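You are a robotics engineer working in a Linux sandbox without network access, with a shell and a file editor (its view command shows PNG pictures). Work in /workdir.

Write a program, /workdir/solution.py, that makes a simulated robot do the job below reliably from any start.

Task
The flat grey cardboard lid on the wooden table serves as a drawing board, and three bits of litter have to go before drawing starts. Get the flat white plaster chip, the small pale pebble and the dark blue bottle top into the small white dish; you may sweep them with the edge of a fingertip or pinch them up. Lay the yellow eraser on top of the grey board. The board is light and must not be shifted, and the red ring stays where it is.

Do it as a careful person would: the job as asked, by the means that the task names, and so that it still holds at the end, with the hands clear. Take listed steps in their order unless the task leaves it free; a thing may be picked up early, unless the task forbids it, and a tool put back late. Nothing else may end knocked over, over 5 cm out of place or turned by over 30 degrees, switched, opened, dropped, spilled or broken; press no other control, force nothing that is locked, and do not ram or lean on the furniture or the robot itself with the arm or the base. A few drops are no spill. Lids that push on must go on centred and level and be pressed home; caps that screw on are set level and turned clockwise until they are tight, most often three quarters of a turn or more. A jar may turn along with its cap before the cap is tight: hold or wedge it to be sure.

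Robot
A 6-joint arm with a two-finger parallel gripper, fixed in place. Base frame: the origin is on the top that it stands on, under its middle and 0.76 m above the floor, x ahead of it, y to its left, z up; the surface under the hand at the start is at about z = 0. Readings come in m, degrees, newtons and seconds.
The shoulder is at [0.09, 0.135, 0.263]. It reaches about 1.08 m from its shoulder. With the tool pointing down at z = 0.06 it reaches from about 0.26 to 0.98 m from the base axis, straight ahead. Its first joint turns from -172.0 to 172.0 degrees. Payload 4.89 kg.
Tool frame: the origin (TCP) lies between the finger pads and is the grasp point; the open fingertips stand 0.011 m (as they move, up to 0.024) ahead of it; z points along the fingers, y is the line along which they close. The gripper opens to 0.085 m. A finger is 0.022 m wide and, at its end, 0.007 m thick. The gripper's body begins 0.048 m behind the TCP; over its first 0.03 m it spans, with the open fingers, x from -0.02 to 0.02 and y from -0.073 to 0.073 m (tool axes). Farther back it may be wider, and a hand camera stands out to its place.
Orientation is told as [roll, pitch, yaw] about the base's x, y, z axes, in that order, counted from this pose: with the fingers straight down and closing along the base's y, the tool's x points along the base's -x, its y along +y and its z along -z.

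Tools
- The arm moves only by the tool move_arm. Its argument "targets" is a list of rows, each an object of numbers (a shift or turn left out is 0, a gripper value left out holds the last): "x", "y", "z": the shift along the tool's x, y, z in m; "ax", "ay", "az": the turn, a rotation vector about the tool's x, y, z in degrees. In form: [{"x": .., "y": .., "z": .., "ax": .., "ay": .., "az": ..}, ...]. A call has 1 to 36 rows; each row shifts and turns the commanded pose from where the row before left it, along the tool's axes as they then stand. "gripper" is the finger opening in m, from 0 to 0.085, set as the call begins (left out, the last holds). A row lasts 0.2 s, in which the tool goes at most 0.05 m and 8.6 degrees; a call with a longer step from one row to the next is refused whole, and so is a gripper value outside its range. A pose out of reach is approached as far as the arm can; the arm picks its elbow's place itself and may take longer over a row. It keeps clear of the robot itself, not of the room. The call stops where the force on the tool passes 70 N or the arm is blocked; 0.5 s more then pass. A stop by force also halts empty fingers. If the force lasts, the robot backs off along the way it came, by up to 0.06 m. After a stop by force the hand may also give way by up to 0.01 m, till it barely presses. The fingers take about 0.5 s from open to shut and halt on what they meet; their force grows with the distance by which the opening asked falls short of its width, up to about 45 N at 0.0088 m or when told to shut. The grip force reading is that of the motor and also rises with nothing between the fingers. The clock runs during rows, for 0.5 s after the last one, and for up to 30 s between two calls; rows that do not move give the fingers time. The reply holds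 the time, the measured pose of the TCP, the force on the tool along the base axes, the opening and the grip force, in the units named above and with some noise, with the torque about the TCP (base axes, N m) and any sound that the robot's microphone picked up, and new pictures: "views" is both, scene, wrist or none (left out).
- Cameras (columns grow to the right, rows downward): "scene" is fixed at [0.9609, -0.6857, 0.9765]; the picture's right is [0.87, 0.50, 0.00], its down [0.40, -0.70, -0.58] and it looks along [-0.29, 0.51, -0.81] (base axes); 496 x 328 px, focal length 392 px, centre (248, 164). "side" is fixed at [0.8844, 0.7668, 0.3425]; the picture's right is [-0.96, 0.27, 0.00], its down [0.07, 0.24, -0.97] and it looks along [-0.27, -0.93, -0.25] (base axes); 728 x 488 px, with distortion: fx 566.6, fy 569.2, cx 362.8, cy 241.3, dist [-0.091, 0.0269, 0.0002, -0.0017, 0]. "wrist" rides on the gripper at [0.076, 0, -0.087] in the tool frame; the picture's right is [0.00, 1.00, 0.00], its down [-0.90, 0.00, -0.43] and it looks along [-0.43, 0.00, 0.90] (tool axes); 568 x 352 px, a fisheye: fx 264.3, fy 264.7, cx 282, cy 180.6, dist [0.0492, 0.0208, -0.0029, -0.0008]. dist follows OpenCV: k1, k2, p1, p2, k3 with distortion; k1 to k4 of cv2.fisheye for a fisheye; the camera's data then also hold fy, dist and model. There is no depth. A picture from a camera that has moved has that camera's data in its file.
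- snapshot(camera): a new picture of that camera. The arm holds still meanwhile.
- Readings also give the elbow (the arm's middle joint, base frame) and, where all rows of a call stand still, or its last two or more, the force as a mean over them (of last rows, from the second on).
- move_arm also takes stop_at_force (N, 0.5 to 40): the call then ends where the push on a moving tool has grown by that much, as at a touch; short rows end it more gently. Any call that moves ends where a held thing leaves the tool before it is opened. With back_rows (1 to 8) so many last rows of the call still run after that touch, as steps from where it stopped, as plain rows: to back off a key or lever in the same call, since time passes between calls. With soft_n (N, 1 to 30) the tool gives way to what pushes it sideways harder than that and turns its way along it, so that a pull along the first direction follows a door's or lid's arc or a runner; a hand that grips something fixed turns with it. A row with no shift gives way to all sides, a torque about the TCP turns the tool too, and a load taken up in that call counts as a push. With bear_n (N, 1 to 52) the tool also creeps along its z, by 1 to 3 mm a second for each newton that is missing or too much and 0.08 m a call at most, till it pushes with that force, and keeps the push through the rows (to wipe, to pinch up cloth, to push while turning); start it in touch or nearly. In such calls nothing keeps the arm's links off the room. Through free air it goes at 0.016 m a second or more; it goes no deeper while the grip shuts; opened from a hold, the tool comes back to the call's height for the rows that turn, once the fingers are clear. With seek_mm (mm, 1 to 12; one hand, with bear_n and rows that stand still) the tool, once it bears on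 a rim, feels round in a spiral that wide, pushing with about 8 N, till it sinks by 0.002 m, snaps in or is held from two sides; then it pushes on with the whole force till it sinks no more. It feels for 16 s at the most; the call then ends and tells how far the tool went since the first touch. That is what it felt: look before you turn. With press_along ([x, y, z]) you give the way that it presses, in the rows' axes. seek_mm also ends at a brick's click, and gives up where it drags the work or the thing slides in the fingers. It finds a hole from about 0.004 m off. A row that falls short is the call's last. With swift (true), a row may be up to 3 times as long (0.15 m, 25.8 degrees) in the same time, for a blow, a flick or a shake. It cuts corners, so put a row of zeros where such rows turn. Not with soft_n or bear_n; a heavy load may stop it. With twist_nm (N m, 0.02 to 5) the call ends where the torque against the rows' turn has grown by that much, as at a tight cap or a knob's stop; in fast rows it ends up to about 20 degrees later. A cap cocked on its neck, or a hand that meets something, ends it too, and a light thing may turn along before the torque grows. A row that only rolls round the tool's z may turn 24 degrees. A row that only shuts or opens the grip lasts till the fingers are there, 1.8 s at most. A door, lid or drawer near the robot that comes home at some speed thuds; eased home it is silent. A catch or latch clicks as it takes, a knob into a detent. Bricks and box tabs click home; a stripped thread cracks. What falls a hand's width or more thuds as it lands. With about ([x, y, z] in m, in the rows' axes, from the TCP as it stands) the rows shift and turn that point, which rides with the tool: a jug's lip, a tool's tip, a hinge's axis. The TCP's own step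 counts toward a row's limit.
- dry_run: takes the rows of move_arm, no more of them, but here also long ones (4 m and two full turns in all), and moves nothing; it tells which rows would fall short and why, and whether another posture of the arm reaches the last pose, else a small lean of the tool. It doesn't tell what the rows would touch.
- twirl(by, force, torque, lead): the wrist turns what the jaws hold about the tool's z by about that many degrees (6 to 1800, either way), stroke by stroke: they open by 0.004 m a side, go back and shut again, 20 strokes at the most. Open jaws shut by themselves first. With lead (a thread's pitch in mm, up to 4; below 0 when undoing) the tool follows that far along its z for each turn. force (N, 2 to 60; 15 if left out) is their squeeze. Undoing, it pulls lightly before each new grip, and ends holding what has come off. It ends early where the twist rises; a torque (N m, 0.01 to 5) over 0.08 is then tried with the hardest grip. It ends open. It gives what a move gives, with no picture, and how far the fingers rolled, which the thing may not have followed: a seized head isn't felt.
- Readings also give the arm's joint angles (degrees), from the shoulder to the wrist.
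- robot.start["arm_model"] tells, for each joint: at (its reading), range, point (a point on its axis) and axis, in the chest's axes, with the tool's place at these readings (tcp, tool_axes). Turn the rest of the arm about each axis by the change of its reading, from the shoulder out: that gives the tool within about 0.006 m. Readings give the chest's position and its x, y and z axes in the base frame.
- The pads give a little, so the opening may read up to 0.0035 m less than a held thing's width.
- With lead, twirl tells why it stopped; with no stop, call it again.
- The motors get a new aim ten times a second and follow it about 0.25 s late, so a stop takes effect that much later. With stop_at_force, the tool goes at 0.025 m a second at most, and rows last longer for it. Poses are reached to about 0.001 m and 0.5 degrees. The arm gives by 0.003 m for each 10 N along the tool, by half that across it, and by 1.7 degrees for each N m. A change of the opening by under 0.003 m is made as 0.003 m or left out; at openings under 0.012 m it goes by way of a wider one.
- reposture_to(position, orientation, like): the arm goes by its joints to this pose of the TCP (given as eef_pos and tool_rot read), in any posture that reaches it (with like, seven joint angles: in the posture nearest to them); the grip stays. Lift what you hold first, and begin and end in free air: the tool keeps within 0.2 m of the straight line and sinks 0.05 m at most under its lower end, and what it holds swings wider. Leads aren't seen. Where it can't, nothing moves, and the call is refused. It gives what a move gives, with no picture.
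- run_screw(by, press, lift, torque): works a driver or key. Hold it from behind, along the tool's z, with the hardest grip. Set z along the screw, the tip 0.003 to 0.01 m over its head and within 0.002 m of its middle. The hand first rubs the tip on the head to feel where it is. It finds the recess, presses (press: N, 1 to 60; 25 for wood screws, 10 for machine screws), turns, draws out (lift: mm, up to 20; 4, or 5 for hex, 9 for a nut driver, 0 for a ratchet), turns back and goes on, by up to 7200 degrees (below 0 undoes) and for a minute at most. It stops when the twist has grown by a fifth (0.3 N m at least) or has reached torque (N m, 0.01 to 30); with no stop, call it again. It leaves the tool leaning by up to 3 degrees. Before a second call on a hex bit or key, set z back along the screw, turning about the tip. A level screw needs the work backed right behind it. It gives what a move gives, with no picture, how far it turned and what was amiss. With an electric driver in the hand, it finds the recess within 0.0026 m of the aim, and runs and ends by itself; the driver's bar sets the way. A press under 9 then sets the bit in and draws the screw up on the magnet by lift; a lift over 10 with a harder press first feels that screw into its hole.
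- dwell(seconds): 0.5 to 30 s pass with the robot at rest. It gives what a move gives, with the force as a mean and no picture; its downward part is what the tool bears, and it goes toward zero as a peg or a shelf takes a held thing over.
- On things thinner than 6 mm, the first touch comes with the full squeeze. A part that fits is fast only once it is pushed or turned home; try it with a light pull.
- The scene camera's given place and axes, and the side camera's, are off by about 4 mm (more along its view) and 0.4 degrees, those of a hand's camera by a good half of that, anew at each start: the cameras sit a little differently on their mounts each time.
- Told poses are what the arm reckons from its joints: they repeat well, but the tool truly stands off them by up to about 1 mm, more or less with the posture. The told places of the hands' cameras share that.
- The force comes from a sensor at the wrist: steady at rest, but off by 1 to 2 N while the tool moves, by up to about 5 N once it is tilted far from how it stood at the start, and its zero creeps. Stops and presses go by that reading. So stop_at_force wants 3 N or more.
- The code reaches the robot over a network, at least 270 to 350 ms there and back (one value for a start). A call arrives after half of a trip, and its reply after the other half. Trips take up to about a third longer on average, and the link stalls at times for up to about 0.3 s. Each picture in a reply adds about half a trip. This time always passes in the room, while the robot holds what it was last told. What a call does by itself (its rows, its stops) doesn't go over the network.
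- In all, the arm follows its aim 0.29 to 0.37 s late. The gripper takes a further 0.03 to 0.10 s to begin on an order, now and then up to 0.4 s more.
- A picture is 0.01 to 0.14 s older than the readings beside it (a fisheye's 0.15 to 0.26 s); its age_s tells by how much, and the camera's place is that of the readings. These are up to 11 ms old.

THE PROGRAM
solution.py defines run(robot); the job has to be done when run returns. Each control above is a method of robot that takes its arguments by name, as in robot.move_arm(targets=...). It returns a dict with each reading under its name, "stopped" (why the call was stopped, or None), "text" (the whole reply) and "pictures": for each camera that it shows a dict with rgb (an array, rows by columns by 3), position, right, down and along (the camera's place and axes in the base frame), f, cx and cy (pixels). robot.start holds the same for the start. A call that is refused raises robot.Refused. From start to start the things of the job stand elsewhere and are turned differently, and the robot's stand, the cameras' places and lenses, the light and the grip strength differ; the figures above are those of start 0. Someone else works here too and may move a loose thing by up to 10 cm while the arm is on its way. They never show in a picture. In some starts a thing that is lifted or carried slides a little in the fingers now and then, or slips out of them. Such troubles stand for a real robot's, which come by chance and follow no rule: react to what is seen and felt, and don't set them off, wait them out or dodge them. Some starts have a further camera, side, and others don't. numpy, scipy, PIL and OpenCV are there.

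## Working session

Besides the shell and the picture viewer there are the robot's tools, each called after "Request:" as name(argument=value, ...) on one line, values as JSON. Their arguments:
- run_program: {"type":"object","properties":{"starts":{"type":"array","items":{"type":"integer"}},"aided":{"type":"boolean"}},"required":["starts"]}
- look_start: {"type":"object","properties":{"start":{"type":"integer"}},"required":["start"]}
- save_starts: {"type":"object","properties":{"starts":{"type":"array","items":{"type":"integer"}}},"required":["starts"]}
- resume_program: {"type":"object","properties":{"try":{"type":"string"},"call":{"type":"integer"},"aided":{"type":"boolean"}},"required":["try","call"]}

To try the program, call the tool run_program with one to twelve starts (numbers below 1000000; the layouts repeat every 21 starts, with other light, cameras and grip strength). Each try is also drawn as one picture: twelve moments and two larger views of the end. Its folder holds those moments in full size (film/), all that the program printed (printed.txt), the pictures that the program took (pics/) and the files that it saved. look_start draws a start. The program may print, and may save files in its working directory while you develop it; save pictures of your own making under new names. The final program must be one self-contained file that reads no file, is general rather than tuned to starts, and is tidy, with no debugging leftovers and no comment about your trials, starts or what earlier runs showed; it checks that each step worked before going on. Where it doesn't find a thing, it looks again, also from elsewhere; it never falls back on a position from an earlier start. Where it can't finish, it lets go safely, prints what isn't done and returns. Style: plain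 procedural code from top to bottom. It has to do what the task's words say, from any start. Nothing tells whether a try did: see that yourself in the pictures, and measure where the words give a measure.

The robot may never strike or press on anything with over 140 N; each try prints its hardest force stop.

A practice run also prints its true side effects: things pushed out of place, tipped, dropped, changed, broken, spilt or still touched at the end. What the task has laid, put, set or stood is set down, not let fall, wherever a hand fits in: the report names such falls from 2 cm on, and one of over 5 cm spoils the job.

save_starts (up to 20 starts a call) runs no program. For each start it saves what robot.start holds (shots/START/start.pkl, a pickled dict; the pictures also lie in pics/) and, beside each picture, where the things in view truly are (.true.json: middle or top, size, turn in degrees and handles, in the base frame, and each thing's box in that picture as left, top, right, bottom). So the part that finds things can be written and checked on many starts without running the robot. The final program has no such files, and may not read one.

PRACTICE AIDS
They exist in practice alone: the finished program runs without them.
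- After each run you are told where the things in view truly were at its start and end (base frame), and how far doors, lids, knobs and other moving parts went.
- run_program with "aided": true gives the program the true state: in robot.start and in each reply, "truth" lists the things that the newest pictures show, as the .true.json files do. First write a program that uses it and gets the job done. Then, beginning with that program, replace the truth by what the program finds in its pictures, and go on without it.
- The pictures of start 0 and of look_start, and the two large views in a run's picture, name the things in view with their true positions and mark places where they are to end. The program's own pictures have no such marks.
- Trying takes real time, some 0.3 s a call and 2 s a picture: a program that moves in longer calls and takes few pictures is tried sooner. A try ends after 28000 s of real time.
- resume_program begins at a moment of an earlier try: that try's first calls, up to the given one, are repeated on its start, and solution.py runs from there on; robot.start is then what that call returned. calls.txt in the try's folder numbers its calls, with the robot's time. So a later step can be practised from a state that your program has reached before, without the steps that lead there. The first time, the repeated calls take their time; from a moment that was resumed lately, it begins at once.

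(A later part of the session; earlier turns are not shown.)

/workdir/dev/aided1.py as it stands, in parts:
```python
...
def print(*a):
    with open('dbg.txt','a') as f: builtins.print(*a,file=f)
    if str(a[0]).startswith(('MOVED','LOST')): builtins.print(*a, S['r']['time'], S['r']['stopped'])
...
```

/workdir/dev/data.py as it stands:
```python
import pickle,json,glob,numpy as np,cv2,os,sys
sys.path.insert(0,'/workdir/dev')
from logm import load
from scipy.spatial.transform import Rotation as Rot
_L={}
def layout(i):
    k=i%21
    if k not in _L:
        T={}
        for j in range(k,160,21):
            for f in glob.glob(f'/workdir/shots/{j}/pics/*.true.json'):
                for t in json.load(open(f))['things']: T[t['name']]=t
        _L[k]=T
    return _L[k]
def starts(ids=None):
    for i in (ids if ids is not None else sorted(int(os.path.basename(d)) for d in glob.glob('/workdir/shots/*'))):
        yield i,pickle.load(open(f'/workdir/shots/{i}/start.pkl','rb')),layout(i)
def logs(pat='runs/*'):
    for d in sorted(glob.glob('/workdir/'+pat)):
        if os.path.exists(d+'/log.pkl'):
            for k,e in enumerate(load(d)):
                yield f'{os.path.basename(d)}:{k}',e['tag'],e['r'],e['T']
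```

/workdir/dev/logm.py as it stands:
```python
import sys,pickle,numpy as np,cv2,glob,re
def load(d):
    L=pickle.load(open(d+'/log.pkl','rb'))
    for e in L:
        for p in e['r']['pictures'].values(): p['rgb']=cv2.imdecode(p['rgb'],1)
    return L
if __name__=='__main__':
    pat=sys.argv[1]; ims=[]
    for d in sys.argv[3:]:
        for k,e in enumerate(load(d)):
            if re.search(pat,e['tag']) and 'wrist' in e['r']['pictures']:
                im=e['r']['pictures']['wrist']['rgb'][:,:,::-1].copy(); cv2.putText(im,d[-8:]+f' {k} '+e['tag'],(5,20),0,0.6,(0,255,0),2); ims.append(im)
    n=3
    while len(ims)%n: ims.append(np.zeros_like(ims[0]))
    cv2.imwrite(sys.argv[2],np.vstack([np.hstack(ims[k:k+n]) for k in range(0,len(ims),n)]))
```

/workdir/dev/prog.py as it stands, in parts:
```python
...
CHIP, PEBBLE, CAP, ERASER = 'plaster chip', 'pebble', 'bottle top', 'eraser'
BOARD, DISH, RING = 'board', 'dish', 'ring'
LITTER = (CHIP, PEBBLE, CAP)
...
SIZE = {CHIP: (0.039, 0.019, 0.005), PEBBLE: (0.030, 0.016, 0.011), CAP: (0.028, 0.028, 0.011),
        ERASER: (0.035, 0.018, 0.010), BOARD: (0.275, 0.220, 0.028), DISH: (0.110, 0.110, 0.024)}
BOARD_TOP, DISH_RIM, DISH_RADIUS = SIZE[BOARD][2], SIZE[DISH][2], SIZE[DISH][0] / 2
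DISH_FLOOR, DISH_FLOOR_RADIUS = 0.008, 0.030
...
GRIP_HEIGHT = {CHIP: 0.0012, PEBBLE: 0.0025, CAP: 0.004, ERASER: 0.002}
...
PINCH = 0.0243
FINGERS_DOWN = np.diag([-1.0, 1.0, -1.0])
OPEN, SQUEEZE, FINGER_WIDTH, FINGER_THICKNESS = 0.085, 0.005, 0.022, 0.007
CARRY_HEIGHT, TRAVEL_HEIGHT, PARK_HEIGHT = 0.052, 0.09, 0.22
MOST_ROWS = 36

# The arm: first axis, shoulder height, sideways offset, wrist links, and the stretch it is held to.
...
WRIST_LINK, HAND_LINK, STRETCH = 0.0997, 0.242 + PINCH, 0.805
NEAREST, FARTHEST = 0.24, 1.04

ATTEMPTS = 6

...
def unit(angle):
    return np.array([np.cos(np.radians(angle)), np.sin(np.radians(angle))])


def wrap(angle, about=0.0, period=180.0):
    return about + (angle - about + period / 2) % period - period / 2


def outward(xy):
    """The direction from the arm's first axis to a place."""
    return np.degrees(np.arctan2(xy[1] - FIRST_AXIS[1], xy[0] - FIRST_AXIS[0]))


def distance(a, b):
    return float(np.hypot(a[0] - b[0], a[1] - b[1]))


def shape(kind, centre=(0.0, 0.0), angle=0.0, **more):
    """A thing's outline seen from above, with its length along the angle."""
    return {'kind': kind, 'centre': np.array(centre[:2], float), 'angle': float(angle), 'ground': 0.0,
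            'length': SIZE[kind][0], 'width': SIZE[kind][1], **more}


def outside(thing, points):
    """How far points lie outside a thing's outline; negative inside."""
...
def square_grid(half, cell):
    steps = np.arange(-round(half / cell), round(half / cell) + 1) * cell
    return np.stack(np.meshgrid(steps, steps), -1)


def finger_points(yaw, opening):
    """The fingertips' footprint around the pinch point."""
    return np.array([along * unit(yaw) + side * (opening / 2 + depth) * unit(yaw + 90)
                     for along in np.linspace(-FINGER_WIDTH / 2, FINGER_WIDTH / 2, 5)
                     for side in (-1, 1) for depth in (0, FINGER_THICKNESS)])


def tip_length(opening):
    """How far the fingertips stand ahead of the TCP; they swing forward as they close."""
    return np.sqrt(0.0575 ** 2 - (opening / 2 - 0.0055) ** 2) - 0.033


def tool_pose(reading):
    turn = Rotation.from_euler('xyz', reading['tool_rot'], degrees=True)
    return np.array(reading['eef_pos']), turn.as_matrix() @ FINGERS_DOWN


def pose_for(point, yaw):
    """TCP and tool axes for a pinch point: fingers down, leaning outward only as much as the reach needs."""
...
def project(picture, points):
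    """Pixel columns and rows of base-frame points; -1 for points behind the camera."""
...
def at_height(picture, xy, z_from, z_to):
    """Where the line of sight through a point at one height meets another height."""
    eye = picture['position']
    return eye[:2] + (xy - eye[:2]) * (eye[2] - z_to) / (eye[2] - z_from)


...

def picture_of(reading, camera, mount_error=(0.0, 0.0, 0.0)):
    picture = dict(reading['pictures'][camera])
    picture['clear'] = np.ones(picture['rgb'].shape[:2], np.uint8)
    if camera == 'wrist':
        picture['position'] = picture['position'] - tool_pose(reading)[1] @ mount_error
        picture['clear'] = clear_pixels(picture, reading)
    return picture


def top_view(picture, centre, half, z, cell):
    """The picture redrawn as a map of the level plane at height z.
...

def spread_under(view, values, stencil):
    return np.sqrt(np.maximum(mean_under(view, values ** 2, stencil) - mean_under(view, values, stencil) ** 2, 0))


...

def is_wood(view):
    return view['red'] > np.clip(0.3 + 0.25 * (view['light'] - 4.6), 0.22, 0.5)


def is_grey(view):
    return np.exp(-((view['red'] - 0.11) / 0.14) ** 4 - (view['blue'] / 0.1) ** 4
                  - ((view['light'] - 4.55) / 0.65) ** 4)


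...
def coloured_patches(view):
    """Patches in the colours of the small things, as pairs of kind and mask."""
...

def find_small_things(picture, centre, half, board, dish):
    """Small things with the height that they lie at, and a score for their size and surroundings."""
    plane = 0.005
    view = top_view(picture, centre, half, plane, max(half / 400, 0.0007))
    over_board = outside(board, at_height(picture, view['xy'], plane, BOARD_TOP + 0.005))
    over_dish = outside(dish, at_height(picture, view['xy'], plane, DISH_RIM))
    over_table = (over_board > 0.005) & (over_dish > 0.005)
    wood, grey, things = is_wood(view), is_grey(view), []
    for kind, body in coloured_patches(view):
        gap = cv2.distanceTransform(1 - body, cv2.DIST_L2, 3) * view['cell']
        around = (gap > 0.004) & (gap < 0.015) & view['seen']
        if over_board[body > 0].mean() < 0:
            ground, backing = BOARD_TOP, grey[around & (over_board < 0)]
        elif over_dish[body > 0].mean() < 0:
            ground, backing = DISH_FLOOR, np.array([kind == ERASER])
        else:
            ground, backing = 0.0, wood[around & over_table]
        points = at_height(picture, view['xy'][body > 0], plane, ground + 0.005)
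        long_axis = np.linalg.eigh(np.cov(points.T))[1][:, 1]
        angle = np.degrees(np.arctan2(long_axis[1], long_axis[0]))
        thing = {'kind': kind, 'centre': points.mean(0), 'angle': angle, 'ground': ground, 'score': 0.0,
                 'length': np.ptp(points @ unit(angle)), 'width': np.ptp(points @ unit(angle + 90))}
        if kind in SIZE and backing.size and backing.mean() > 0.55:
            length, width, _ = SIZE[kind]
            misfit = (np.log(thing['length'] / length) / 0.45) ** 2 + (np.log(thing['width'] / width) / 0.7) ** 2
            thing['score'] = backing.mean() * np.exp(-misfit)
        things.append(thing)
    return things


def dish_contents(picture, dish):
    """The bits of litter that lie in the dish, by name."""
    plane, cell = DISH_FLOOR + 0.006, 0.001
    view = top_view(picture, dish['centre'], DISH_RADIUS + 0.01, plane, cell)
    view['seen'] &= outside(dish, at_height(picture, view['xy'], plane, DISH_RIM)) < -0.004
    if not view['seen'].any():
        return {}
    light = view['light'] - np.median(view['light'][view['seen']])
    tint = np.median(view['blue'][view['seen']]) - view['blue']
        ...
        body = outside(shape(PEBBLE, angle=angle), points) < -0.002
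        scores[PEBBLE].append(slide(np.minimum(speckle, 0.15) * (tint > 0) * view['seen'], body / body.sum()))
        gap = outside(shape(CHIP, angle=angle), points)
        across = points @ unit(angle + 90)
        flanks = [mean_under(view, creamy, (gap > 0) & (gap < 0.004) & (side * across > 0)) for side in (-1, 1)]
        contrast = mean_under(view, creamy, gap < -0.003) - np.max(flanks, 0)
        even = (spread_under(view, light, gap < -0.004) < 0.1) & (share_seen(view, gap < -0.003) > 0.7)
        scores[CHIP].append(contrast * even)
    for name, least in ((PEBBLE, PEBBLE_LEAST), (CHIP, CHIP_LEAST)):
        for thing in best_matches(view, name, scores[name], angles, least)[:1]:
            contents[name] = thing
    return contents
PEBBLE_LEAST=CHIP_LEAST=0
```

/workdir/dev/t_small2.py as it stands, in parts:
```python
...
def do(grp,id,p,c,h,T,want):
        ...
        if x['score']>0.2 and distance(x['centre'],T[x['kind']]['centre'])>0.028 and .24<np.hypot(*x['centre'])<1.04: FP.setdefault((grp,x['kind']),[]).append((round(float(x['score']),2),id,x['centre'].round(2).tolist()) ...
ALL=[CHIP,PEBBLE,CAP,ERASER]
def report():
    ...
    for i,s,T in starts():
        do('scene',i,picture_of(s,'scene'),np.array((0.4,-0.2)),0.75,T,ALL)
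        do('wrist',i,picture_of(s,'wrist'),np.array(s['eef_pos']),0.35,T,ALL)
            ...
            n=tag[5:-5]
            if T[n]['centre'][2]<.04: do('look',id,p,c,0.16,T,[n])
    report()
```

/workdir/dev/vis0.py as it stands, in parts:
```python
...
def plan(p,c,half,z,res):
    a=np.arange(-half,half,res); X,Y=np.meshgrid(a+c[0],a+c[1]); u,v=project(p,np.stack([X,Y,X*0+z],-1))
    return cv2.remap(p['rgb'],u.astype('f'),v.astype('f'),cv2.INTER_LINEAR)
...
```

View /workdir/dev/m1.png

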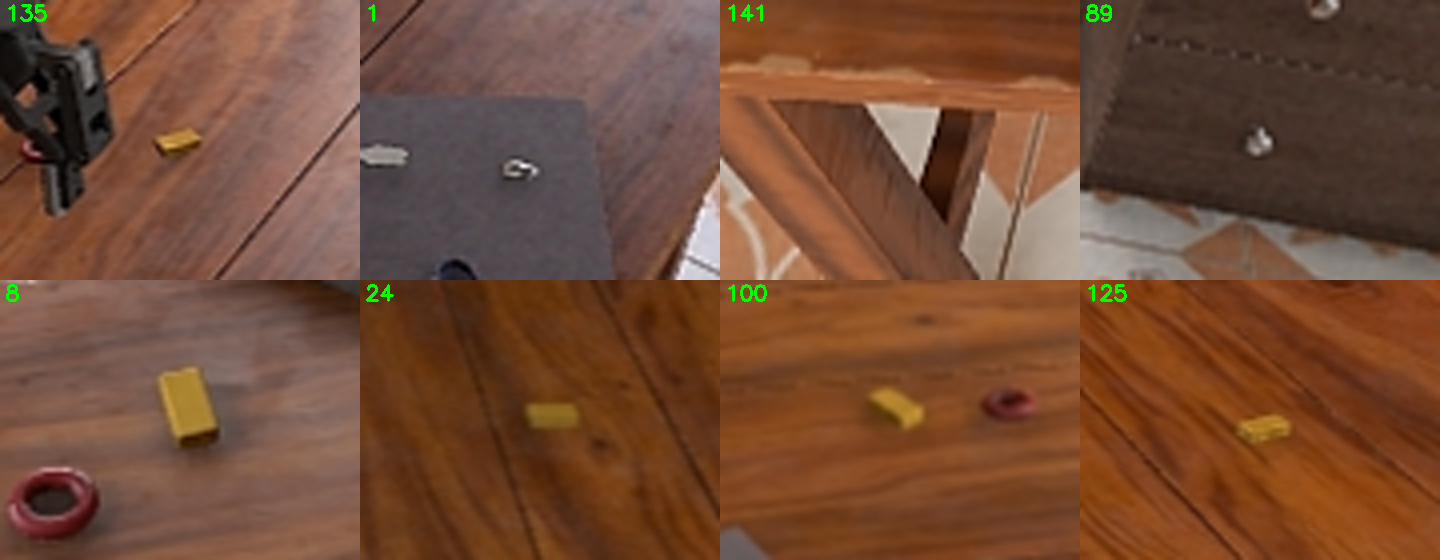

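```bash
cd /workdir/dev && cat > t_er2.py <<'E'
from data import *
from prog import *
np.set_printoptions(precision=3,suppress=True,linewidth=220)
rows=[]
for i,s,T in starts():
    for cam in ('scene','wrist'):
        p=picture_of(s,cam); t=T[ERASER]; u,v=project(p,np.array(t['centre'],float))
        if not(20<u<p['rgb'].shape[1]-20 and 15<v<p['rgb'].shape[0]-15 and p['clear'][int(v)-12:int(v)+12,int(u)-12:int(u)+12].all()): continue
        b=T['shoe box lid']; c=np.array(t['centre'][:2])
        V=top_view(p,c,0.1,0.005,0.0015)
        light,red,blue=V['light'],V['red'],V['blue']
        yellow = np.clip(40 * (light - 2.5 * red - blue), 0, 255).astype(np.uint8)
        usual = cv2.medianBlur(yellow, 2 * round(0.035 / V['cell']) + 1)
        r=np.linalg.norm(V['xy']-c,axis=-1); ex=cv2.GaussianBlur((yellow.astype(np.float32)-usual)-20*np.maximum(blue+0.55,0)*5,(0,0),2); ex[r>0.03]=-99
        k=np.unravel_index(ex.argmax(),ex.shape); r2=np.linalg.norm(V['xy']-V['xy'][k],axis=-1); ring=(r2>0.025)&(r2<0.04)
        th=find_small_things(p,c,0.6,shape(BOARD,b['centre'],b['yaw']),shape(DISH,T['trinket dish']['centre']))
        m=[x for x in th if distance(x['centre'],c)<0.04 and x['kind']==ERASER]; x=max(m,key=lambda x:x['score']) if m else None
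        if not x or x['score']<0.3: print(i,cam,'ex',round(float(ex[k])),'l r b',np.array([light[k],red[k],blue[k]]),'wood',is_wood(V)[ring].mean().round(2),np.array([np.median(a[ring]) for a in(light,red,blue)]),x and np.array([x['length'],x['width'],x['score']]))
E
python3 t_er2.py
```

```text
8 scene ex 48 l r b [ 4.929  0.247 -0.957] wood 0.42 [ 4.562  0.272 -0.115] [0.034 0.02  0.   ]
15 scene ex 69 l r b [ 4.961  0.303 -1.144] wood 0.99 [ 4.28   0.585 -0.724] [0.045 0.036 0.288]
24 scene ex 50 l r b [ 4.647  0.277 -0.953] wood 0.99 [ 4.016  0.561 -0.803] [0.05  0.042 0.126]
32 wrist ex 43 l r b [ 5.249  0.304 -0.892] wood 0.46 [ 4.944  0.369 -0.229] [0.034 0.019 0.   ]
34 wrist ex 52 l r b [ 5.137  0.274 -0.948] wood 0.51 [ 4.751  0.329 -0.142] [0.035 0.022 0.   ]
40 scene ex 62 l r b [ 4.724  0.316 -1.096] wood 1.0 [ 4.087  0.574 -0.685] [0.053 0.03  0.256]
46 scene ex 55 l r b [ 4.902  0.308 -0.955] wood 1.0 [ 4.274  0.562 -0.743] [0.046 0.036 0.268]
69 scene ex 68 l r b [ 5.014  0.279 -0.957] wood 0.99 [ 4.178  0.594 -0.74 ] [0.047 0.034 0.295]
100 scene ex 59 l r b [ 4.939  0.291 -1.023] wood 0.97 [ 4.285  0.557 -0.729] [0.055 0.031 0.202]
106 scene ex 58 l r b [ 4.888  0.3   -1.106] wood 1.0 [ 4.307  0.562 -0.79 ] [0.043 0.037 0.291]
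122 scene ex 49 l r b [ 4.675  0.335 -1.094] wood 1.0 [ 4.204  0.557 -0.756] [0.051 0.031 0.256]
125 scene ex 56 l r b [ 4.852  0.337 -1.077] wood 1.0 [ 4.222  0.667 -1.014] [0.053 0.035 0.183]
125 wrist ex 56 l r b [ 4.767  0.33  -1.127] wood 1.0 [ 4.22   0.542 -0.753] [0.055 0.024 0.295]
134 wrist ex 36 l r b [ 4.906  0.28  -0.811] wood 0.52 [ 4.556  0.295 -0.138] [0.031 0.017 0.   ]
142 scene ex 58 l r b [ 4.762  0.37  -1.142] wood 1.0 [ 4.143  0.633 -0.852] [0.055 0.026 0.276]
159 scene ex 64 l r b [ 4.734  0.37  -1.247] wood 1.0 [ 4.12   0.592 -0.677] [0.053 0.032 0.223]
```

```bash
cd /workdir/dev && cat > t_wood.py <<'E'
from data import *
from prog import *
np.set_printoptions(precision=2,suppress=True,linewidth=220)
G,FP=pickle.load(open('fp.pkl','rb'))
def feat(p,c):
    V=top_view(p,np.array(c),0.06,0.005,0.0015); r=np.linalg.norm(V['xy']-np.array(c[:2]),axis=-1)
    out=[]
    for a,b in((0.02,0.03),(0.02,0.05)):
        m=(r>a)&(r<b)&V['seen']
        if m.sum()<20: return None
        out+=[is_wood(V)[m].mean(),(V['red'][m]>0.2).mean(),(V['red'][m]>np.clip(0.2+0.2*(V['light'][m]-4.7),0.15,0.35)).mean(),V['light'][m].std()]
    return out
P=[];N=[]
S={i:(s,T) for i,s,T in starts()}
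for i,(s,T) in S.items():
    for cam in('scene','wrist'):
        p=picture_of(s,cam); t=T[ERASER]; u,v=project(p,np.array(t['centre'],float))
        if 30<u<p['rgb'].shape[1]-30 and 25<v<p['rgb'].shape[0]-25 and p['clear'][int(v)-12:int(v)+12,int(u)-12:int(u)+12].all():
            f=feat(p,t['centre'][:2]); P.append(f)
for (g,k),v in FP.items():
    if g in('scene','wrist'):
        for sc,i,c in v:
            f=feat(picture_of(S[i][0],g),c)
            if f: N.append(f)
P=np.array(P);N=np.array(N)
print(np.percentile(P,[0,1,3,10,50,90,99],axis=0));print(np.percentile(N,[10,30,50,70,90,97],axis=0))
E
python3 t_wood.py
```

```text
[[0.34 0.89 0.93 0.07 0.43 0.86 0.87 0.08]
 [0.46 1.   0.94 0.09 0.51 0.96 0.95 0.08]
 [0.81 1.   0.99 0.1  0.86 1.   0.99 0.09]
 [0.92 1.   1.   0.12 0.97 1.   1.   0.1 ]
 [1.   1.   1.   0.17 1.   1.   1.   0.13]
 [1.   1.   1.   0.24 1.   1.   1.   0.19]
 [1.   1.   1.   0.3  1.   1.   1.   0.23]]
[[0.51 0.64 0.67 0.08 0.46 0.59 0.61 0.09]
 [0.63 0.75 0.76 0.18 0.58 0.71 0.72 0.21]
 [0.72 0.82 0.83 0.28 0.69 0.78 0.8  0.34]
 [0.81 0.93 0.96 0.37 0.8  0.9  0.9  0.4 ]
 [0.97 1.   1.   0.46 0.97 0.99 1.   0.47]
 [1.   1.   1.   0.53 0.99 1.   1.   0.53]]
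```

```bash
cd /workdir/dev && python3 - <<'E'
s=open('prog.py').read()
s=s.replace("""        ERASER: (0.035, 0.018, 0.010), BOARD: (0.275, 0.220, 0.028), DISH: (0.110, 0.110, 0.024)}""","""        ERASER: (0.035, 0.018, 0.010), RING: (0.038, 0.038, 0.010),
        BOARD: (0.275, 0.220, 0.028), DISH: (0.110, 0.110, 0.024)}""")
s=s.replace("""def is_wood(view):
    return view['red'] > np.clip(0.3 + 0.25 * (view['light'] - 4.6), 0.22, 0.5)
""","""def is_wood(view):
    return view['red'] > np.clip(0.2 + 0.2 * (view['light'] - 4.7), 0.18, 0.35)
""")
a=s.index("def find_small_things"); b=s.index("def dish_contents")
s=s[:a]+'''def size_fit(picture, thing):
    """How well a patch has its kind's size, from 0 to 1; blur makes far things look larger."""
    blur = 3 * np.linalg.norm(picture['position'] - [*thing['centre'], 0]) / picture['f']
    seen, true = np.array([thing['length'], thing['width']]), np.array(SIZE[thing['kind']][:2])
    return np.exp(-np.sum((np.log(seen / np.clip(seen, true, true + blur)) / (0.45, 0.7)) ** 2))


def find_small_things(picture, centre, half, board, dish):
    """Small things with the height that they lie at, and a score for their size and surroundings."""
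    plane = 0.005
    view = top_view(picture, centre, half, plane, max(half / 400, 0.0007))
    over_board = outside(board, at_height(picture, view['xy'], plane, BOARD_TOP + 0.005))
    over_dish = outside(dish, at_height(picture, view['xy'], plane, DISH_RIM))
    over_table = (over_board > 0.005) & (over_dish > 0.005)
    wood, grey, things = is_wood(view), is_grey(view), []
    for kind, body in coloured_patches(view):
        gap = cv2.distanceTransform(1 - body, cv2.DIST_L2, 3) * view['cell']
        around = (gap > 0.004) & (gap < 0.03) & view['seen']
        if over_board[body > 0].mean() < 0:
            ground, backing = BOARD_TOP, mean_of(grey, around & (gap < 0.015) & (over_board < 0))
        elif over_dish[body > 0].mean() < 0:
            ground, backing = DISH_FLOOR, float(kind == ERASER)
        else:
            ground, backing = 0.0, mean_of(wood, around & over_table) ** 3
        points = at_height(picture, view['xy'][body > 0], plane, ground + 0.005)
        long_axis = np.linalg.eigh(np.cov(points.T))[1][:, 1]
        angle = np.degrees(np.arctan2(long_axis[1], long_axis[0]))
        thing = shape(kind, points.mean(0), angle, ground=ground,
                      length=np.ptp(points @ unit(angle)), width=np.ptp(points @ unit(angle + 90)))
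        thing['score'] = backing * size_fit(picture, thing)
        if backing > 0.5 and thing['score'] > 0.2:
            things.append(thing)
    return things


'''+s[b:]
s=s.replace('''def spread_under(''','''def mean_of(values, mask):
    return float(values[mask].mean()) if mask.any() else 0.0


def spread_under(''')
open('prog.py','w').write(s)
t=open('t_small2.py').read()
t=t.replace("ALL=[CHIP,PEBBLE,CAP,ERASER]","ALL=[CHIP,PEBBLE,CAP,ERASER,RING]").replace("    b=T['shoe box lid'];","    T=dict(T); T[RING]=T.get('curtain ring',dict(centre=[9,9,0],yaw=0)); b=T['shoe box lid'];").replace("do('look',id,p,c,0.16,T,[n])","do('look',id,p,c,0.16,T,[n,RING])")
t=t.replace("do('scene',i,picture_of(s,'scene'),np.array((0.4,-0.2)),0.75,T,ALL)","p=picture_of(s,'scene'); do('scene',i,p,p['position'][:2]-p['along'][:2]*p['position'][2]/p['along'][2],0.6,T,ALL)")
open('t_small2.py','w').write(t)
E
python3 t_small2.py
```

```text
('board', 'bottle top') 16 miss 0 [] err [2.3 5.1 6.2] ang [53. 80. 83.] L [27. 32. 36.] W [25. 30. 32.] sc [0.7  0.73 0.98]
('board', 'eraser') 2 miss 0 [] err [1.5 1.8 1.8] ang [2. 2. 2.] L [38. 41. 44.] W [23. 25. 26.] sc [0.95 0.95 0.95]
('board', 'pebble') 16 miss 0 [] err [2.2 4.  5. ] ang [12. 17. 24.] L [24. 26. 29.] W [11. 15. 16.] sc [0.6  0.64 0.81]
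('board', 'plaster chip') 16 miss 0 [] err [2.9 4.9 7.2] ang [2. 3. 3.] L [35. 37. 39.] W [18. 19. 21.] sc [0.58 0.81 0.97]
('board', 'ring') 1 miss 0 [] err [2.4 2.4 2.4] ang [60. 60. 60.] L [37. 37. 37.] W [34. 34. 34.] sc [0.97 0.97 0.97]
('laid', 'eraser') 16 miss 0 [] err [1.6 4.1 5.3] ang [0. 1. 1.] L [32. 34. 36.] W [16. 17. 18.] sc [0.57 0.65 0.92]
('look', 'bottle top') 32 miss 0 [] err [2.  5.8 7. ] ang [51. 70. 72.] L [29. 33. 36.] W [27. 30. 32.] sc [0.67 0.72 0.93]
('look', 'eraser') 34 miss 0 [] err [2.3 5.  5.9] ang [1. 1. 2.] L [36. 38. 41.] W [19. 20. 22.] sc [0.93 0.95 0.99]
('look', 'pebble') 32 miss 0 [] err [2.5 4.5 6. ] ang [10. 16. 18.] L [24. 27. 33.] W [12. 15. 16.] sc [0.63 0.67 0.9 ]
('look', 'plaster chip') 32 miss 0 [] err [2.5 5.2 5.5] ang [1. 2. 3.] L [36. 38. 40.] W [18. 19. 20.] sc [0.6  0.78 0.97]
('look', 'ring') 8 miss 0 [] err [3.5 4.6 4.6] ang [80. 88. 89.] L [35. 36. 36.] W [32. 32. 32.] sc [0.92 0.92 0.92]
('scene', 'bottle top') 158 miss 2 [1, 104] err [ 6.3 14.1 22. ] ang [51. 86. 90.] L [25. 38. 51.] W [21. 29. 37.] sc [0.47 0.66 0.94]
('scene', 'eraser') 158 miss 2 [98, 135] err [ 6.8 16.9 23.5] ang [ 5. 18. 50.] L [32. 42. 56.] W [17. 25. 41.] sc [0.67 0.82 0.99]
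('scene', 'pebble') 92 miss 68 [0, 1, 2, 4] err [ 6.8 13.7 25.1] ang [13. 35. 48.] L [18. 25. 34.] W [ 7. 11. 17.] sc [0.2  0.23 0.52]
('scene', 'plaster chip') 159 miss 1 [104] err [ 6.8 14.6 18.9] ang [ 2.  7. 10.] L [30. 37. 44.] W [15. 20. 24.] sc [0.61 0.81 0.97]
('scene', 'ring') 144 miss 10 [54, 58, 73, 75] err [ 6.7 14.2 20.4] ang [73. 89. 90.] L [30. 37. 43.] W [21. 33. 36.] sc [0.4  0.8  0.95]
('wrist', 'bottle top') 71 miss 0 [] err [2.4 5.7 9.1] ang [41. 83. 88.] L [28. 34. 41.] W [20. 30. 34.] sc [0.55 0.77 0.96]
('wrist', 'eraser') 60 miss 0 [] err [3.1 6.  6.9] ang [1. 5. 6.] L [32. 39. 48.] W [17. 22. 30.] sc [0.69 0.92 0.99]
('wrist', 'pebble') 62 miss 12 [3, 18, 50, 64] err [ 2.9  6.3 10.8] ang [10. 27. 39.] L [18. 26. 33.] W [ 8. 14. 17.] sc [0.24 0.32 0.71]
('wrist', 'plaster chip') 73 miss 0 [] err [ 2.9  6.2 10. ] ang [2. 4. 5.] L [34. 37. 40.] W [16. 19. 23.] sc [0.6  0.86 0.98]
('wrist', 'ring') 62 miss 5 [60, 69, 88, 134] err [2.7 6.7 7.8] ang [82. 89. 90.] L [34. 37. 41.] W [31. 33. 35.] sc [0.73 0.91 0.96]
FP ('scene', 'pebble') 209 132 [(1.0, 0, [0.17, 0.36]), (1.0, 2, [0.79, -0.13])]
FP ('scene', 'bottle top') 6 5 [(0.84, 1, [0.47, -0.42]), (0.82, 1, [0.56, -0.39])]
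FP ('scene', 'plaster chip') 81 50 [(0.99, 28, [0.05, -0.26]), (0.98, 142, [0.07, -0.72])]
FP ('wrist', 'plaster chip') 10 5 [(0.9, 18, [0.06, -0.26]), (0.73, 3, [0.24, -0.42])]
FP ('wrist', 'pebble') 59 27 [(1.0, 20, [0.3, -0.93]), (1.0, 40, [0.25, -0.91])]
FP ('scene', 'ring') 6 2 [(0.72, 91, [-0.09, -0.82]), (0.57, 87, [-0.09, -0.83])]
FP ('scene', 'eraser') 1 1 [(0.99, 135, [0.74, -0.17])]
FP ('board', 'pebble') 6 5 [(0.85, '011_start8:1', [0.61, -0.4]), (0.72, '010_start3:1', [0.45, -0.67])]
FP ('look', 'pebble') 7 4 [(0.67, '011_start10:15', [1.03, 0.06]), (0.67, '011_start11:16', [0.46, -0.13])]
FP ('look', 'plaster chip') 1 0 [(0.41, '011_start14:16', [0.56, -0.41])]
FP ('laid', 'pebble') 2 1 [(0.68, '011_start15:25', [0.44, -0.57]), (0.5, '011_start6:25', [0.27, -0.44])]
```

```bash
cd /workdir/dev && python3 - <<'E'
s=open('prog.py').read()
s=s.replace("PEBBLE_LEAST=CHIP_LEAST=0\n","").replace("PEBBLE_LEAST=CHIP_LEAST=0","")
s=s.replace("for name, least in ((PEBBLE, PEBBLE_LEAST), (CHIP, CHIP_LEAST)):","for name, least in ((PEBBLE, 0.072), (CHIP, 0.035)):")
s=s.replace("""CARRY_HEIGHT, TRAVEL_HEIGHT, PARK_HEIGHT = 0.052, 0.09, 0.22
MOST_ROWS = 36
""","""TOUCH_FORCE = 3

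# Heights of the pinch point, and how far the hand goes in one row.
CARRY_HEIGHT, HOVER_HEIGHT, DISH_VIEW_HEIGHT, NEAR_VIEW_HEIGHT, WIDE_VIEW_HEIGHT = 0.047, 0.055, 0.08, 0.13, 0.22
FREE_STEP, CARRY_STEP, SLOW_STEP, TURN_STEP, MOST_ROWS = 0.04, 0.025, 0.008, 7.0, 36
""")
s=s.replace("NEAREST, FARTHEST = 0.24, 1.04","NEAREST, FARTHEST = 0.26, 1.06")
s=s.replace("ATTEMPTS = 6","ROUNDS, ATTEMPTS = 2, 6")
s=s.replace('''def picture_of(reading, camera, mount_error=(0.0, 0.0, 0.0)):
    picture = dict(reading['pictures'][camera])
''','''def picture_of(reading, camera, mount_error=(0.0, 0.0, 0.0)):
    """A reading's picture with the mask of its usable pixels, and with the wrist camera's place corrected."""
    picture = dict(reading['pictures'][camera])
''')
s+='''

# ---------------------------------------------------------------- moving the hand

def hand_place(job):
    """The pinch point and the hand's yaw, as last read."""
    position, axes = tool_pose(job['reading'])
    _, _, z, w = Rotation.from_matrix(axes @ FINGERS_DOWN).as_quat()
    return position + PINCH * axes[:, 2], wrap(2 * np.degrees(np.arctan2(z, w)), outward(position), 360)


def fingertip_height(job, opening):
    """The height of the lowest fingertip corner, with the hand where it is and the fingers at an opening."""
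    position, axes = tool_pose(job['reading'])
    slant = np.abs(axes[2, :2]) @ (FINGER_WIDTH / 2, opening / 2 + FINGER_THICKNESS)
    return position[2] + tip_length(opening) * axes[2, 2] - slant


def rows_to(job, point, yaw, step):
    """Rows that take the pinch point along a line, bent outward where that would come close to the base."""
    position, axes = tool_pose(job['reading'])
    start, start_yaw = hand_place(job)
    berth = min(0.35, np.hypot(*start[:2]), np.hypot(*point[:2]))
    count = int(max(np.linalg.norm(point - start) / step, abs(yaw - start_yaw) / TURN_STEP)) + 1
    rows = []
    for share in np.arange(1, count + 1) / count:
        via = start + share * (point - start)
        via[:2] *= max(berth / np.hypot(*via[:2]), 1)
        next_position, next_axes = pose_for(via, start_yaw + share * (yaw - start_yaw))
        shift, turn = next_position - position, Rotation.from_matrix(axes.T @ next_axes).as_rotvec(degrees=True)
        parts = int(max(np.linalg.norm(shift) / 0.049, np.linalg.norm(turn) / 8.5)) + 1
        for _ in range(parts):
            values = np.concatenate([axes.T @ shift, turn]) / parts
            rows.append(dict(zip(('x', 'y', 'z', 'ax', 'ay', 'az'), values.tolist())))
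            axes = axes @ Rotation.from_rotvec(turn / parts, degrees=True).as_matrix()
        position = next_position
    return rows


def move(job, xy, z, yaw, step, **options):
    """Move the pinch point; False if the move was stopped. A load lost on the way is noted where it fell."""
    rows = rows_to(job, np.array([*xy, z]), yaw, step)
    for first in range(0, len(rows), MOST_ROWS):
        job['reading'] = job['robot'].move_arm(targets=rows[first:first + MOST_ROWS], **options)
        if job['load'] and not is_gripping(job):
            print(f"The {job['load']['kind']} slipped out of the fingers.")
            job['known'][job['load']['kind']] = shape(job['load']['kind'], *hand_place(job))
            job['load'] = None
        if job['reading']['stopped']:
            return False
    return True


def move_upright(job, z, step=SLOW_STEP, **options):
    point, yaw = hand_place(job)
    return move(job, point[:2], z, yaw, step, **options)


def feel_down(job, xy, yaw, ground):
    """Sink toward a surface till the hand or its load touches something; False if nothing is there."""
    return not (move(job, xy, ground + 0.018, yaw, 0.005, stop_at_force=TOUCH_FORCE)
                and move(job, xy, ground - 0.006, yaw, 0.001, stop_at_force=TOUCH_FORCE))


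def set_fingers(job, opening):
    job['opening'] = float(np.clip(opening, 0, OPEN))
    job['reading'] = job['robot'].move_arm(targets=[{}], gripper=job['opening'])


def is_gripping(job):
    return job['reading']['grip_width'] > job['opening'] + 0.0012


# ---------------------------------------------------------------- looking

def photograph(job, camera):
    pictures = job['robot'].snapshot(camera=camera)['pictures']
    return picture_of({**job['reading'], 'pictures': pictures}, camera, job['mount_error'])


def look_from(job, xy, z, yaw):
    """A wrist picture from over a place. A load is kept low; an empty hand opens to clear the view."""
    if job['load']:
        move(job, xy, CARRY_HEIGHT, yaw, CARRY_STEP)
    if not job['load']:
        if hand_place(job)[0][2] < HOVER_HEIGHT - 0.003:
            move_upright(job, HOVER_HEIGHT)
        move(job, xy, z, yaw, FREE_STEP, gripper=OPEN)
    return photograph(job, 'wrist')


def look_at_dish(job, dish, turn=0):
    yaw = outward(dish['centre']) + turn
    return look_from(job, dish['centre'] + 0.03 * unit(yaw), DISH_VIEW_HEIGHT, yaw)


def handy_yaw(job, xy, angle):
    """Of the two yaws along an angle, the one that keeps the wrist near the middle of its range."""
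    point, yaw = hand_place(job)
    return wrap(angle, outward(xy) + np.clip(yaw - outward(point), -20, 20))


def look_at(job, thing, closely):
    kind, centre = thing['kind'], thing['centre']
    if kind == DISH:
        return look_at_dish(job, thing)
    if kind == BOARD:
        return look_from(job, centre, WIDE_VIEW_HEIGHT, handy_yaw(job, centre, thing['angle'] + 90))
    yaw = outward(centre) if kind == CAP else handy_yaw(job, centre, thing['angle'])
    return look_from(job, centre, max(thing['ground'] + 0.04, HOVER_HEIGHT) if closely else NEAR_VIEW_HEIGHT, yaw)


def small_things(job, picture, centre, half):
    """The small things in a picture, but none at places where the fingers have come up empty time and again."""
    things = find_small_things(picture, centre, half, job['known'][BOARD], job['known'][DISH])
    return [thing for thing in things if len(misses_at(job, thing)) < 3]


def misses_at(job, thing):
    """The yaws of the failed grasps at a thing's place."""
    return [yaw for centre, yaw in job['misses'] if distance(centre, thing['centre']) < 0.012]


def sightings(job, kind, picture, centre, half):
    """Where a picture shows a thing of this kind within reach; clear ones near the centre come first."""
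    if kind in (BOARD, DISH):
        found = (find_boards if kind == BOARD else find_dishes)(picture, centre, half)
    else:
        found = [thing for thing in small_things(job, picture, centre, half) if thing['kind'] == kind]
    found = [thing for thing in found if NEAREST < np.hypot(*thing['centre']) < FARTHEST]
    return sorted(found, key=lambda thing: -thing['score'] / (1 + distance(thing['centre'], centre) / (2 * half)))


def close_in(job, guess):
    """Go over a guessed place till a look from there confirms the one before; the thing, or None."""
    kind = guess['kind']
    large = kind in (BOARD, DISH)
    for look in range(5):
        picture = look_at(job, guess, closely=look > 0)
        found = sightings(job, kind, picture, guess['centre'], 0.08 if look and not large else 0.17)
        if not found:
            return None
        offset, guess = distance(found[0]['centre'], guess['centre']), found[0]
        if offset < 0.03 if large else look > 0 and offset < 0.006:
            job['known'][kind], job['picture'] = guess, picture
            return guess
    return None


def search(job, kind):
    """Look round from several places, and go only to what two viewpoints show at the same spot."""
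    places = [job['known'][name]['centre'] for name in dict.fromkeys((kind, BOARD, DISH)) if name in job['known']]
    half, seen, tried = 0.25 if kind in LITTER else 0.6, [], []
    for place in places + [job['home']]:
        for turn in (0, 90, -45, None):
            picture = (photograph(job, 'scene') if turn is None
                       else look_from(job, place, WIDE_VIEW_HEIGHT, outward(place) + turn))
            for guess in sightings(job, kind, picture, place, half):
                spot, eye = guess['centre'], picture['position']
                agreed = any(distance(spot, other) < 0.035 and distance(eye, its_eye) > 0.03 for other, its_eye in seen)
                seen.append((spot, eye))
                if agreed and all(distance(spot, other) > 0.03 for other in tried):
                    tried.append(spot)
                    if close_in(job, guess):
                        return job['known'][kind]
    return None


def look_where_known(job, kind):
    return close_in(job, job['known'][kind]) if kind in job['known'] else None


def find(job, kind):
    return look_where_known(job, kind) or search(job, kind)


def survey(job):
    """First guesses for the dish, the board and the eraser from the scene camera."""
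    picture = picture_of(job['reading'], 'scene')
    middle = at_height(picture, (picture['position'] + picture['along'])[:2],
                       picture['position'][2] + picture['along'][2], 0.0)
    for kind in (DISH, BOARD, ERASER):
        if kind != ERASER or {DISH, BOARD} <= set(job['known']):
            found = sightings(job, kind, picture, middle, 0.6)
            if found:
                job['known'][kind] = max(found, key=lambda thing: thing['score'])


def calibrate_wrist_camera(job):
    """The dish stays put while the hand turns, so any turning of its seen place is the camera's mount error."""
    equations, places = [], []
    for turn in (-70, 70, 0):
        picture = look_at_dish(job, job['known'][DISH], turn)
        for dish in sightings(job, DISH, picture, job['known'][DISH]['centre'], 0.1)[:1]:
            equations.append(np.hstack([np.eye(2), tool_pose(job['reading'])[1][:2, :2]]))
            places.append(dish['centre'])
    if len(places) == 3:
        solution, misfit, _, _ = np.linalg.lstsq(np.vstack(equations), np.concatenate(places), rcond=None)
        if np.sqrt(misfit[0]) < 0.002 and np.hypot(*solution[2:]) < 0.01:
            job['mount_error'][:2] += solution[2:]


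def look_over_board(job):
    """The small things on the board by name, with their places noted; None if the board isn't found."""
    board = find(job, BOARD)
    if not board:
        return None
    things = sorted(small_things(job, job['picture'], board['centre'], 0.2), key=lambda thing: thing['score'])
    lying = {thing['kind']: thing for thing in things if thing['ground'] == BOARD_TOP}
    job['known'].update(lying)
    return lying


def look_into_dish(job, wanted):
    """The names of the litter in the dish; further looks are taken while a wanted bit doesn't show."""
    dish = find(job, DISH)
    if not dish:
        return set()
    contents = set(dish_contents(job['picture'], dish))
    for turn in (90, -90):
        if not contents >= set(wanted):
            picture = look_at_dish(job, dish, turn)
            for again in sightings(job, DISH, picture, dish['centre'], 0.1)[:1]:
                contents |= set(dish_contents(picture, again))
    return contents


# ---------------------------------------------------------------- taking and setting down

def plan_grasp(job, thing):
    """Pinch point, yaw, opening and width of the best grasp that keeps the fingers off all else."""
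    others = [other for other in small_things(job, job['picture'], thing['centre'], 0.1)
              if distance(other['centre'], thing['centre']) > 0.012]
    if thing['ground'] == 0:
        others += [job['known'][BOARD], job['known'][DISH]]
    length, width, height = SIZE[thing['kind']]
    if thing['kind'] != CAP:
        ways = [(thing['angle'] + turn, length if turn == 90 else width + length * np.sin(np.radians(abs(turn))) / 2,
                 abs(turn) / 15000) for turn in (0, -20, 20, 90)]
    elif thing['width'] < 0.65 * thing['length']:
        ways = [(thing['angle'], height, 0.0), (thing['angle'] + 90, length, 0.006)]
    else:
        ways = [(outward(thing['centre']) + turn, width, abs(turn) / 90000) for turn in range(-75, 91, 15)]
    plans = []
    for angle, span, cost in ways:
        yaw = handy_yaw(job, thing['centre'], angle)
        cost += 0.004 * sum(abs(wrap(yaw - missed)) < 10 for missed in misses_at(job, thing))
        for play in (0.022, 0.015, 0.008):
            for shift in (0, -0.006, 0.006):
                centre = thing['centre'] + shift * unit(yaw)
                fingers = centre + finger_points(yaw, span + play)
                room = min([play / 2] + [outside(other, fingers).min() for other in others])
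                plans.append((room + 3 * min(room, 0.002) - cost - abs(shift) / 2, centre, yaw, span + play, span))
    return max(plans, key=lambda plan: plan[0])[1:]


def pick_up(job, thing):
    """Feel for the surface on both sides of a thing, pinch it gently and lift it; True if it is then held."""
    kind, ground = thing['kind'], thing['ground']
    centre, yaw, opening, width = plan_grasp(job, thing)
    move(job, centre, hand_place(job)[0][2], yaw, SLOW_STEP, gripper=float(opening))
    touched = feel_down(job, centre, yaw, ground)
    surface = fingertip_height(job, opening)
    if touched and surface < ground + max(SIZE[kind][2] / 2, 0.003):
        rise = surface + GRIP_HEIGHT[kind] - min(surface, fingertip_height(job, width))
        move(job, centre, hand_place(job)[0][2] + rise, yaw, SLOW_STEP)
        for squeezed in np.arange(width - SQUEEZE, 0.003, -SQUEEZE):
            set_fingers(job, squeezed)
            if is_gripping(job):
                if job['reading']['grip_width'] < squeezed + SQUEEZE / 2:
                    set_fingers(job, squeezed - 0.003)
                job['load'] = thing
                break
    move_upright(job, CARRY_HEIGHT)
    if not job['load']:
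        job['misses'].append((thing['centre'], yaw))
    return bool(job['load'])


def release(job):
    """Ease off the touch, open the fingers a little and draw them up."""
    point, yaw = hand_place(job)
    move_upright(job, point[2] + 0.002)
    if job['load']:
        job['known'][job['load']['kind']] = shape(job['load']['kind'], point, yaw)
        job['load'] = None
    set_fingers(job, job['reading']['grip_width'] + 0.005)
    move_upright(job, max(point[2] + 0.02, HOVER_HEIGHT))


def set_down(job, spot, yaw, ground):
    """Lower the load at a spot, and let go only if it is felt to rest at about the right height."""
    move(job, spot, CARRY_HEIGHT, yaw, CARRY_STEP)
    if job['load']:
        touched = feel_down(job, spot, yaw, ground)
        if touched and -0.002 < hand_place(job)[0][2] - ground < 0.015:
            release(job)
        else:
            move_upright(job, CARRY_HEIGHT)


def put_back(job):
    """Set a load that can't be delivered down where it came from."""
    if job['load']:
        spot, yaw = job['load']['centre'], outward(job['load']['centre'])
        move(job, spot, CARRY_HEIGHT, yaw, CARRY_STEP)
        if job['load'] and not feel_down(job, spot, yaw, BOARD_TOP):
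            feel_down(job, spot, yaw, 0.0)
        release(job)


def spot_in_dish(job, dish):
    """Spot and yaw at which load and fingers fit best on the dish's floor, off to one side to leave room."""
    contents = dish_contents(job['picture'], dish).values()
    length, width = SIZE[job['load']['kind']][0], job['reading']['grip_width']
    spots, plans = square_grid(0.018, 0.002).reshape(-1, 1, 2), []
    for turn in (0, -45, 45, 90):
        yaw = outward(dish['centre']) + turn
        body = square_grid(0.02, 0.002).reshape(-1, 2)
        body = body[np.abs(outside(shape(CHIP, angle=yaw, length=length, width=width), body)) < 0.001]
        points = spots + np.vstack([body, finger_points(yaw, width + 0.005)])
        cost = np.maximum(np.linalg.norm(points, axis=-1) - DISH_FLOOR_RADIUS, 0).max(1)
        for other in contents:
            cost += 2 * np.maximum(0.002 - outside(other, dish['centre'] + points), 0).max(1)
        cost += abs(turn) / 200000 - 0.4 * np.linalg.norm(spots[:, 0], axis=-1)
        plans.append((cost.min(), dish['centre'] + spots[cost.argmin(), 0], yaw))
    return min(plans, key=lambda plan: plan[0])[1:]


def put_in_dish(job):
    for _ in range(3):
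        dish = job['load'] and find(job, DISH)
        if dish and job['load']:
            set_down(job, *spot_in_dish(job, dish), DISH_FLOOR)
    put_back(job)


def put_on_board(job, lying):
    """Set the load down as near to the board's middle as the things lying there allow."""
    spots = job['known'][BOARD]['centre'] + square_grid(0.05, 0.025).reshape(-1, 2)
    spot = max(spots, key=lambda spot: min([0.05] + [distance(spot, other['centre']) for other in lying.values()])
               - 0.1 * distance(spot, job['known'][BOARD]['centre']))
    set_down(job, spot, outward(spot), BOARD_TOP)
    put_back(job)


# ---------------------------------------------------------------- the job

def clear_away(job, kind):
    """Get one bit of litter into the dish, till it is seen there."""
    for _ in range(ATTEMPTS):
        thing = look_where_known(job, kind)
        if not thing:
            if kind in look_into_dish(job, [kind]):
                return
            look_over_board(job)
            thing = find(job, kind)
        if not thing:
            return
        if not pick_up(job, thing):
            look_over_board(job)
            continue
        put_in_dish(job)
        if distance(job['known'][kind]['centre'], job['known'][DISH]['centre']) < DISH_FLOOR_RADIUS:
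            if kind in look_into_dish(job, [kind]):
                return


def is_laid(job, lying):
    return ERASER in lying and outside(job['known'][BOARD], lying[ERASER]['centre']) < -0.025


def lay_eraser(job):
    """Get the eraser onto the board, till it is seen there."""
    for _ in range(ATTEMPTS):
        lying = look_over_board(job)
        if lying is None or is_laid(job, lying):
            return
        eraser = find(job, ERASER)
        if not eraser:
            return
        if pick_up(job, eraser):
            put_on_board(job, lying)


def inspect(job):
    """The things that are not seen to be where they belong."""
    in_dish = look_into_dish(job, LITTER)
    lying = look_over_board(job) or {}
    return [kind for kind in LITTER if kind in lying or kind not in in_dish] + [ERASER] * (not is_laid(job, lying))


def do_job(job):
    """Work through the steps and return what remains undone."""
    undone = [*LITTER, ERASER]
    survey(job)
    if not find(job, DISH):
        print('The dish was not found.')
        return undone
    calibrate_wrist_camera(job)
    if look_over_board(job) is None:
        print('The board was not found.')
        return undone
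    for _ in range(ROUNDS):
        for kind in undone:
            if kind == ERASER:
                lay_eraser(job)
            else:
                clear_away(job, kind)
        undone = inspect(job)
        if not undone:
            break
    return undone


def run(robot):
    job = {'robot': robot, 'reading': robot.start, 'home': np.array(robot.start['eef_pos'][:2]),
           'mount_error': np.zeros(3), 'opening': OPEN, 'load': None, 'known': {}, 'misses': [], 'picture': None}
    try:
        undone = do_job(job)
    except robot.Refused as refusal:
        print(f'The robot refused a call, so the job is not checked and may be unfinished: {refusal}')
        undone = None
    put_back(job)
    move_upright(job, WIDE_VIEW_HEIGHT, FREE_STEP)
    for kind in undone or []:
        print(f"Not done: the {kind} is not seen {'on the board' if kind == ERASER else 'in the dish'}.")
    if undone == []:
        print('Done: the litter is in the dish and the eraser lies on the board.')
'''
open('prog.py','w').write(s)
E
python3 -c "import prog" && cat > t_pack.py <<'E'
from prog import *
import prog
C={}
prog.dish_contents=lambda p,d:C
dish=shape(DISH,(0.6,0))
im=np.full((600,600,3),255,np.uint8); px=lambda p:tuple(np.round(300+(np.array(p)-dish['centre'])*5000).astype(int).tolist())
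cv2.circle(im,(300,300),150,(0,0,0)); cv2.circle(im,(300,300),275,(0,0,0))
for k,col in zip(LITTER,((255,0,0),(0,160,0),(0,0,255))):
    job=dict(picture=None,load=shape(k),reading=dict(grip_width=SIZE[k][1]-.0005))
    s,y=spot_in_dish(job,dish); print(k,s-dish['centre'],y); C[k]=shape(k,s,y)
    g=square_grid(.03,.0005).reshape(-1,2)+s
    for p in g[abs(outside(C[k],g))<.0003]: cv2.circle(im,px(p),1,col)
    for p in s+finger_points(y,SIZE[k][1]+.005): cv2.circle(im,px(p),3,col)
cv2.imwrite('m1.png',im)
E
python3 t_pack.py
```

```text
plaster chip [-0.01  0.  ] 0.0
pebble [0.018 0.018] 45.0
bottle top [ 0.018 -0.018] -45.0
```

View /workdir/dev/m1.png

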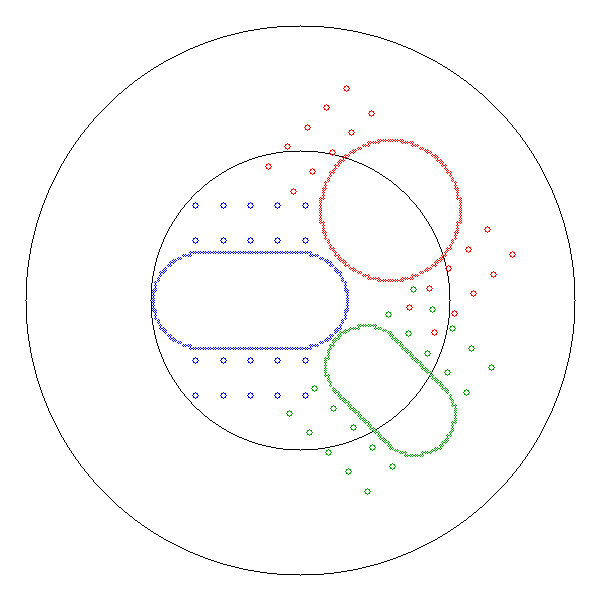

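```bash
cd /workdir/dev && python3 - <<'E'
s=open('prog.py').read()
a=s.index("def spot_in_dish"); b=s.index("def put_in_dish")
s=s[:a]+'''def spot_in_dish(job, dish):
    """Spot and yaw at which load and fingers fit best on the dish's floor, off to one side to leave room."""
    contents, width = dish_contents(job['picture'], dish).values(), job['reading']['grip_width']
    grid, plans = square_grid(0.02, 0.002).reshape(-1, 2), []
    for turn in (0, -30, 30, -60, 60, 90):
        yaw = outward(dish['centre']) + turn
        gap = outside(shape(job['load']['kind'], angle=yaw, width=width), grid)
        points = grid[:, None] + np.vstack([grid[np.abs(gap) < 0.001], finger_points(yaw, width + 0.003)])
        cost = np.maximum(np.linalg.norm(points, axis=-1) - DISH_FLOOR_RADIUS, 0).max(1)
        for other in contents:
            cost += 1.5 * np.maximum(0.001 - outside(other, dish['centre'] + points), 0).max(1)
        cost += abs(turn) / 200000 - (0.0 if contents else 1.2) * np.minimum(gap, 0.004)
        plans.append((cost.min(), dish['centre'] + grid[cost.argmin()], yaw))
    return min(plans, key=lambda plan: plan[0])[1:]


'''+s[b:]
open('prog.py','w').write(s)
E
python3 t_pack.py
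```

```text
plaster chip [ 0.    -0.012] 0.0
pebble [0.    0.014] 90.0
bottle top [0.    0.014] 90.0
```

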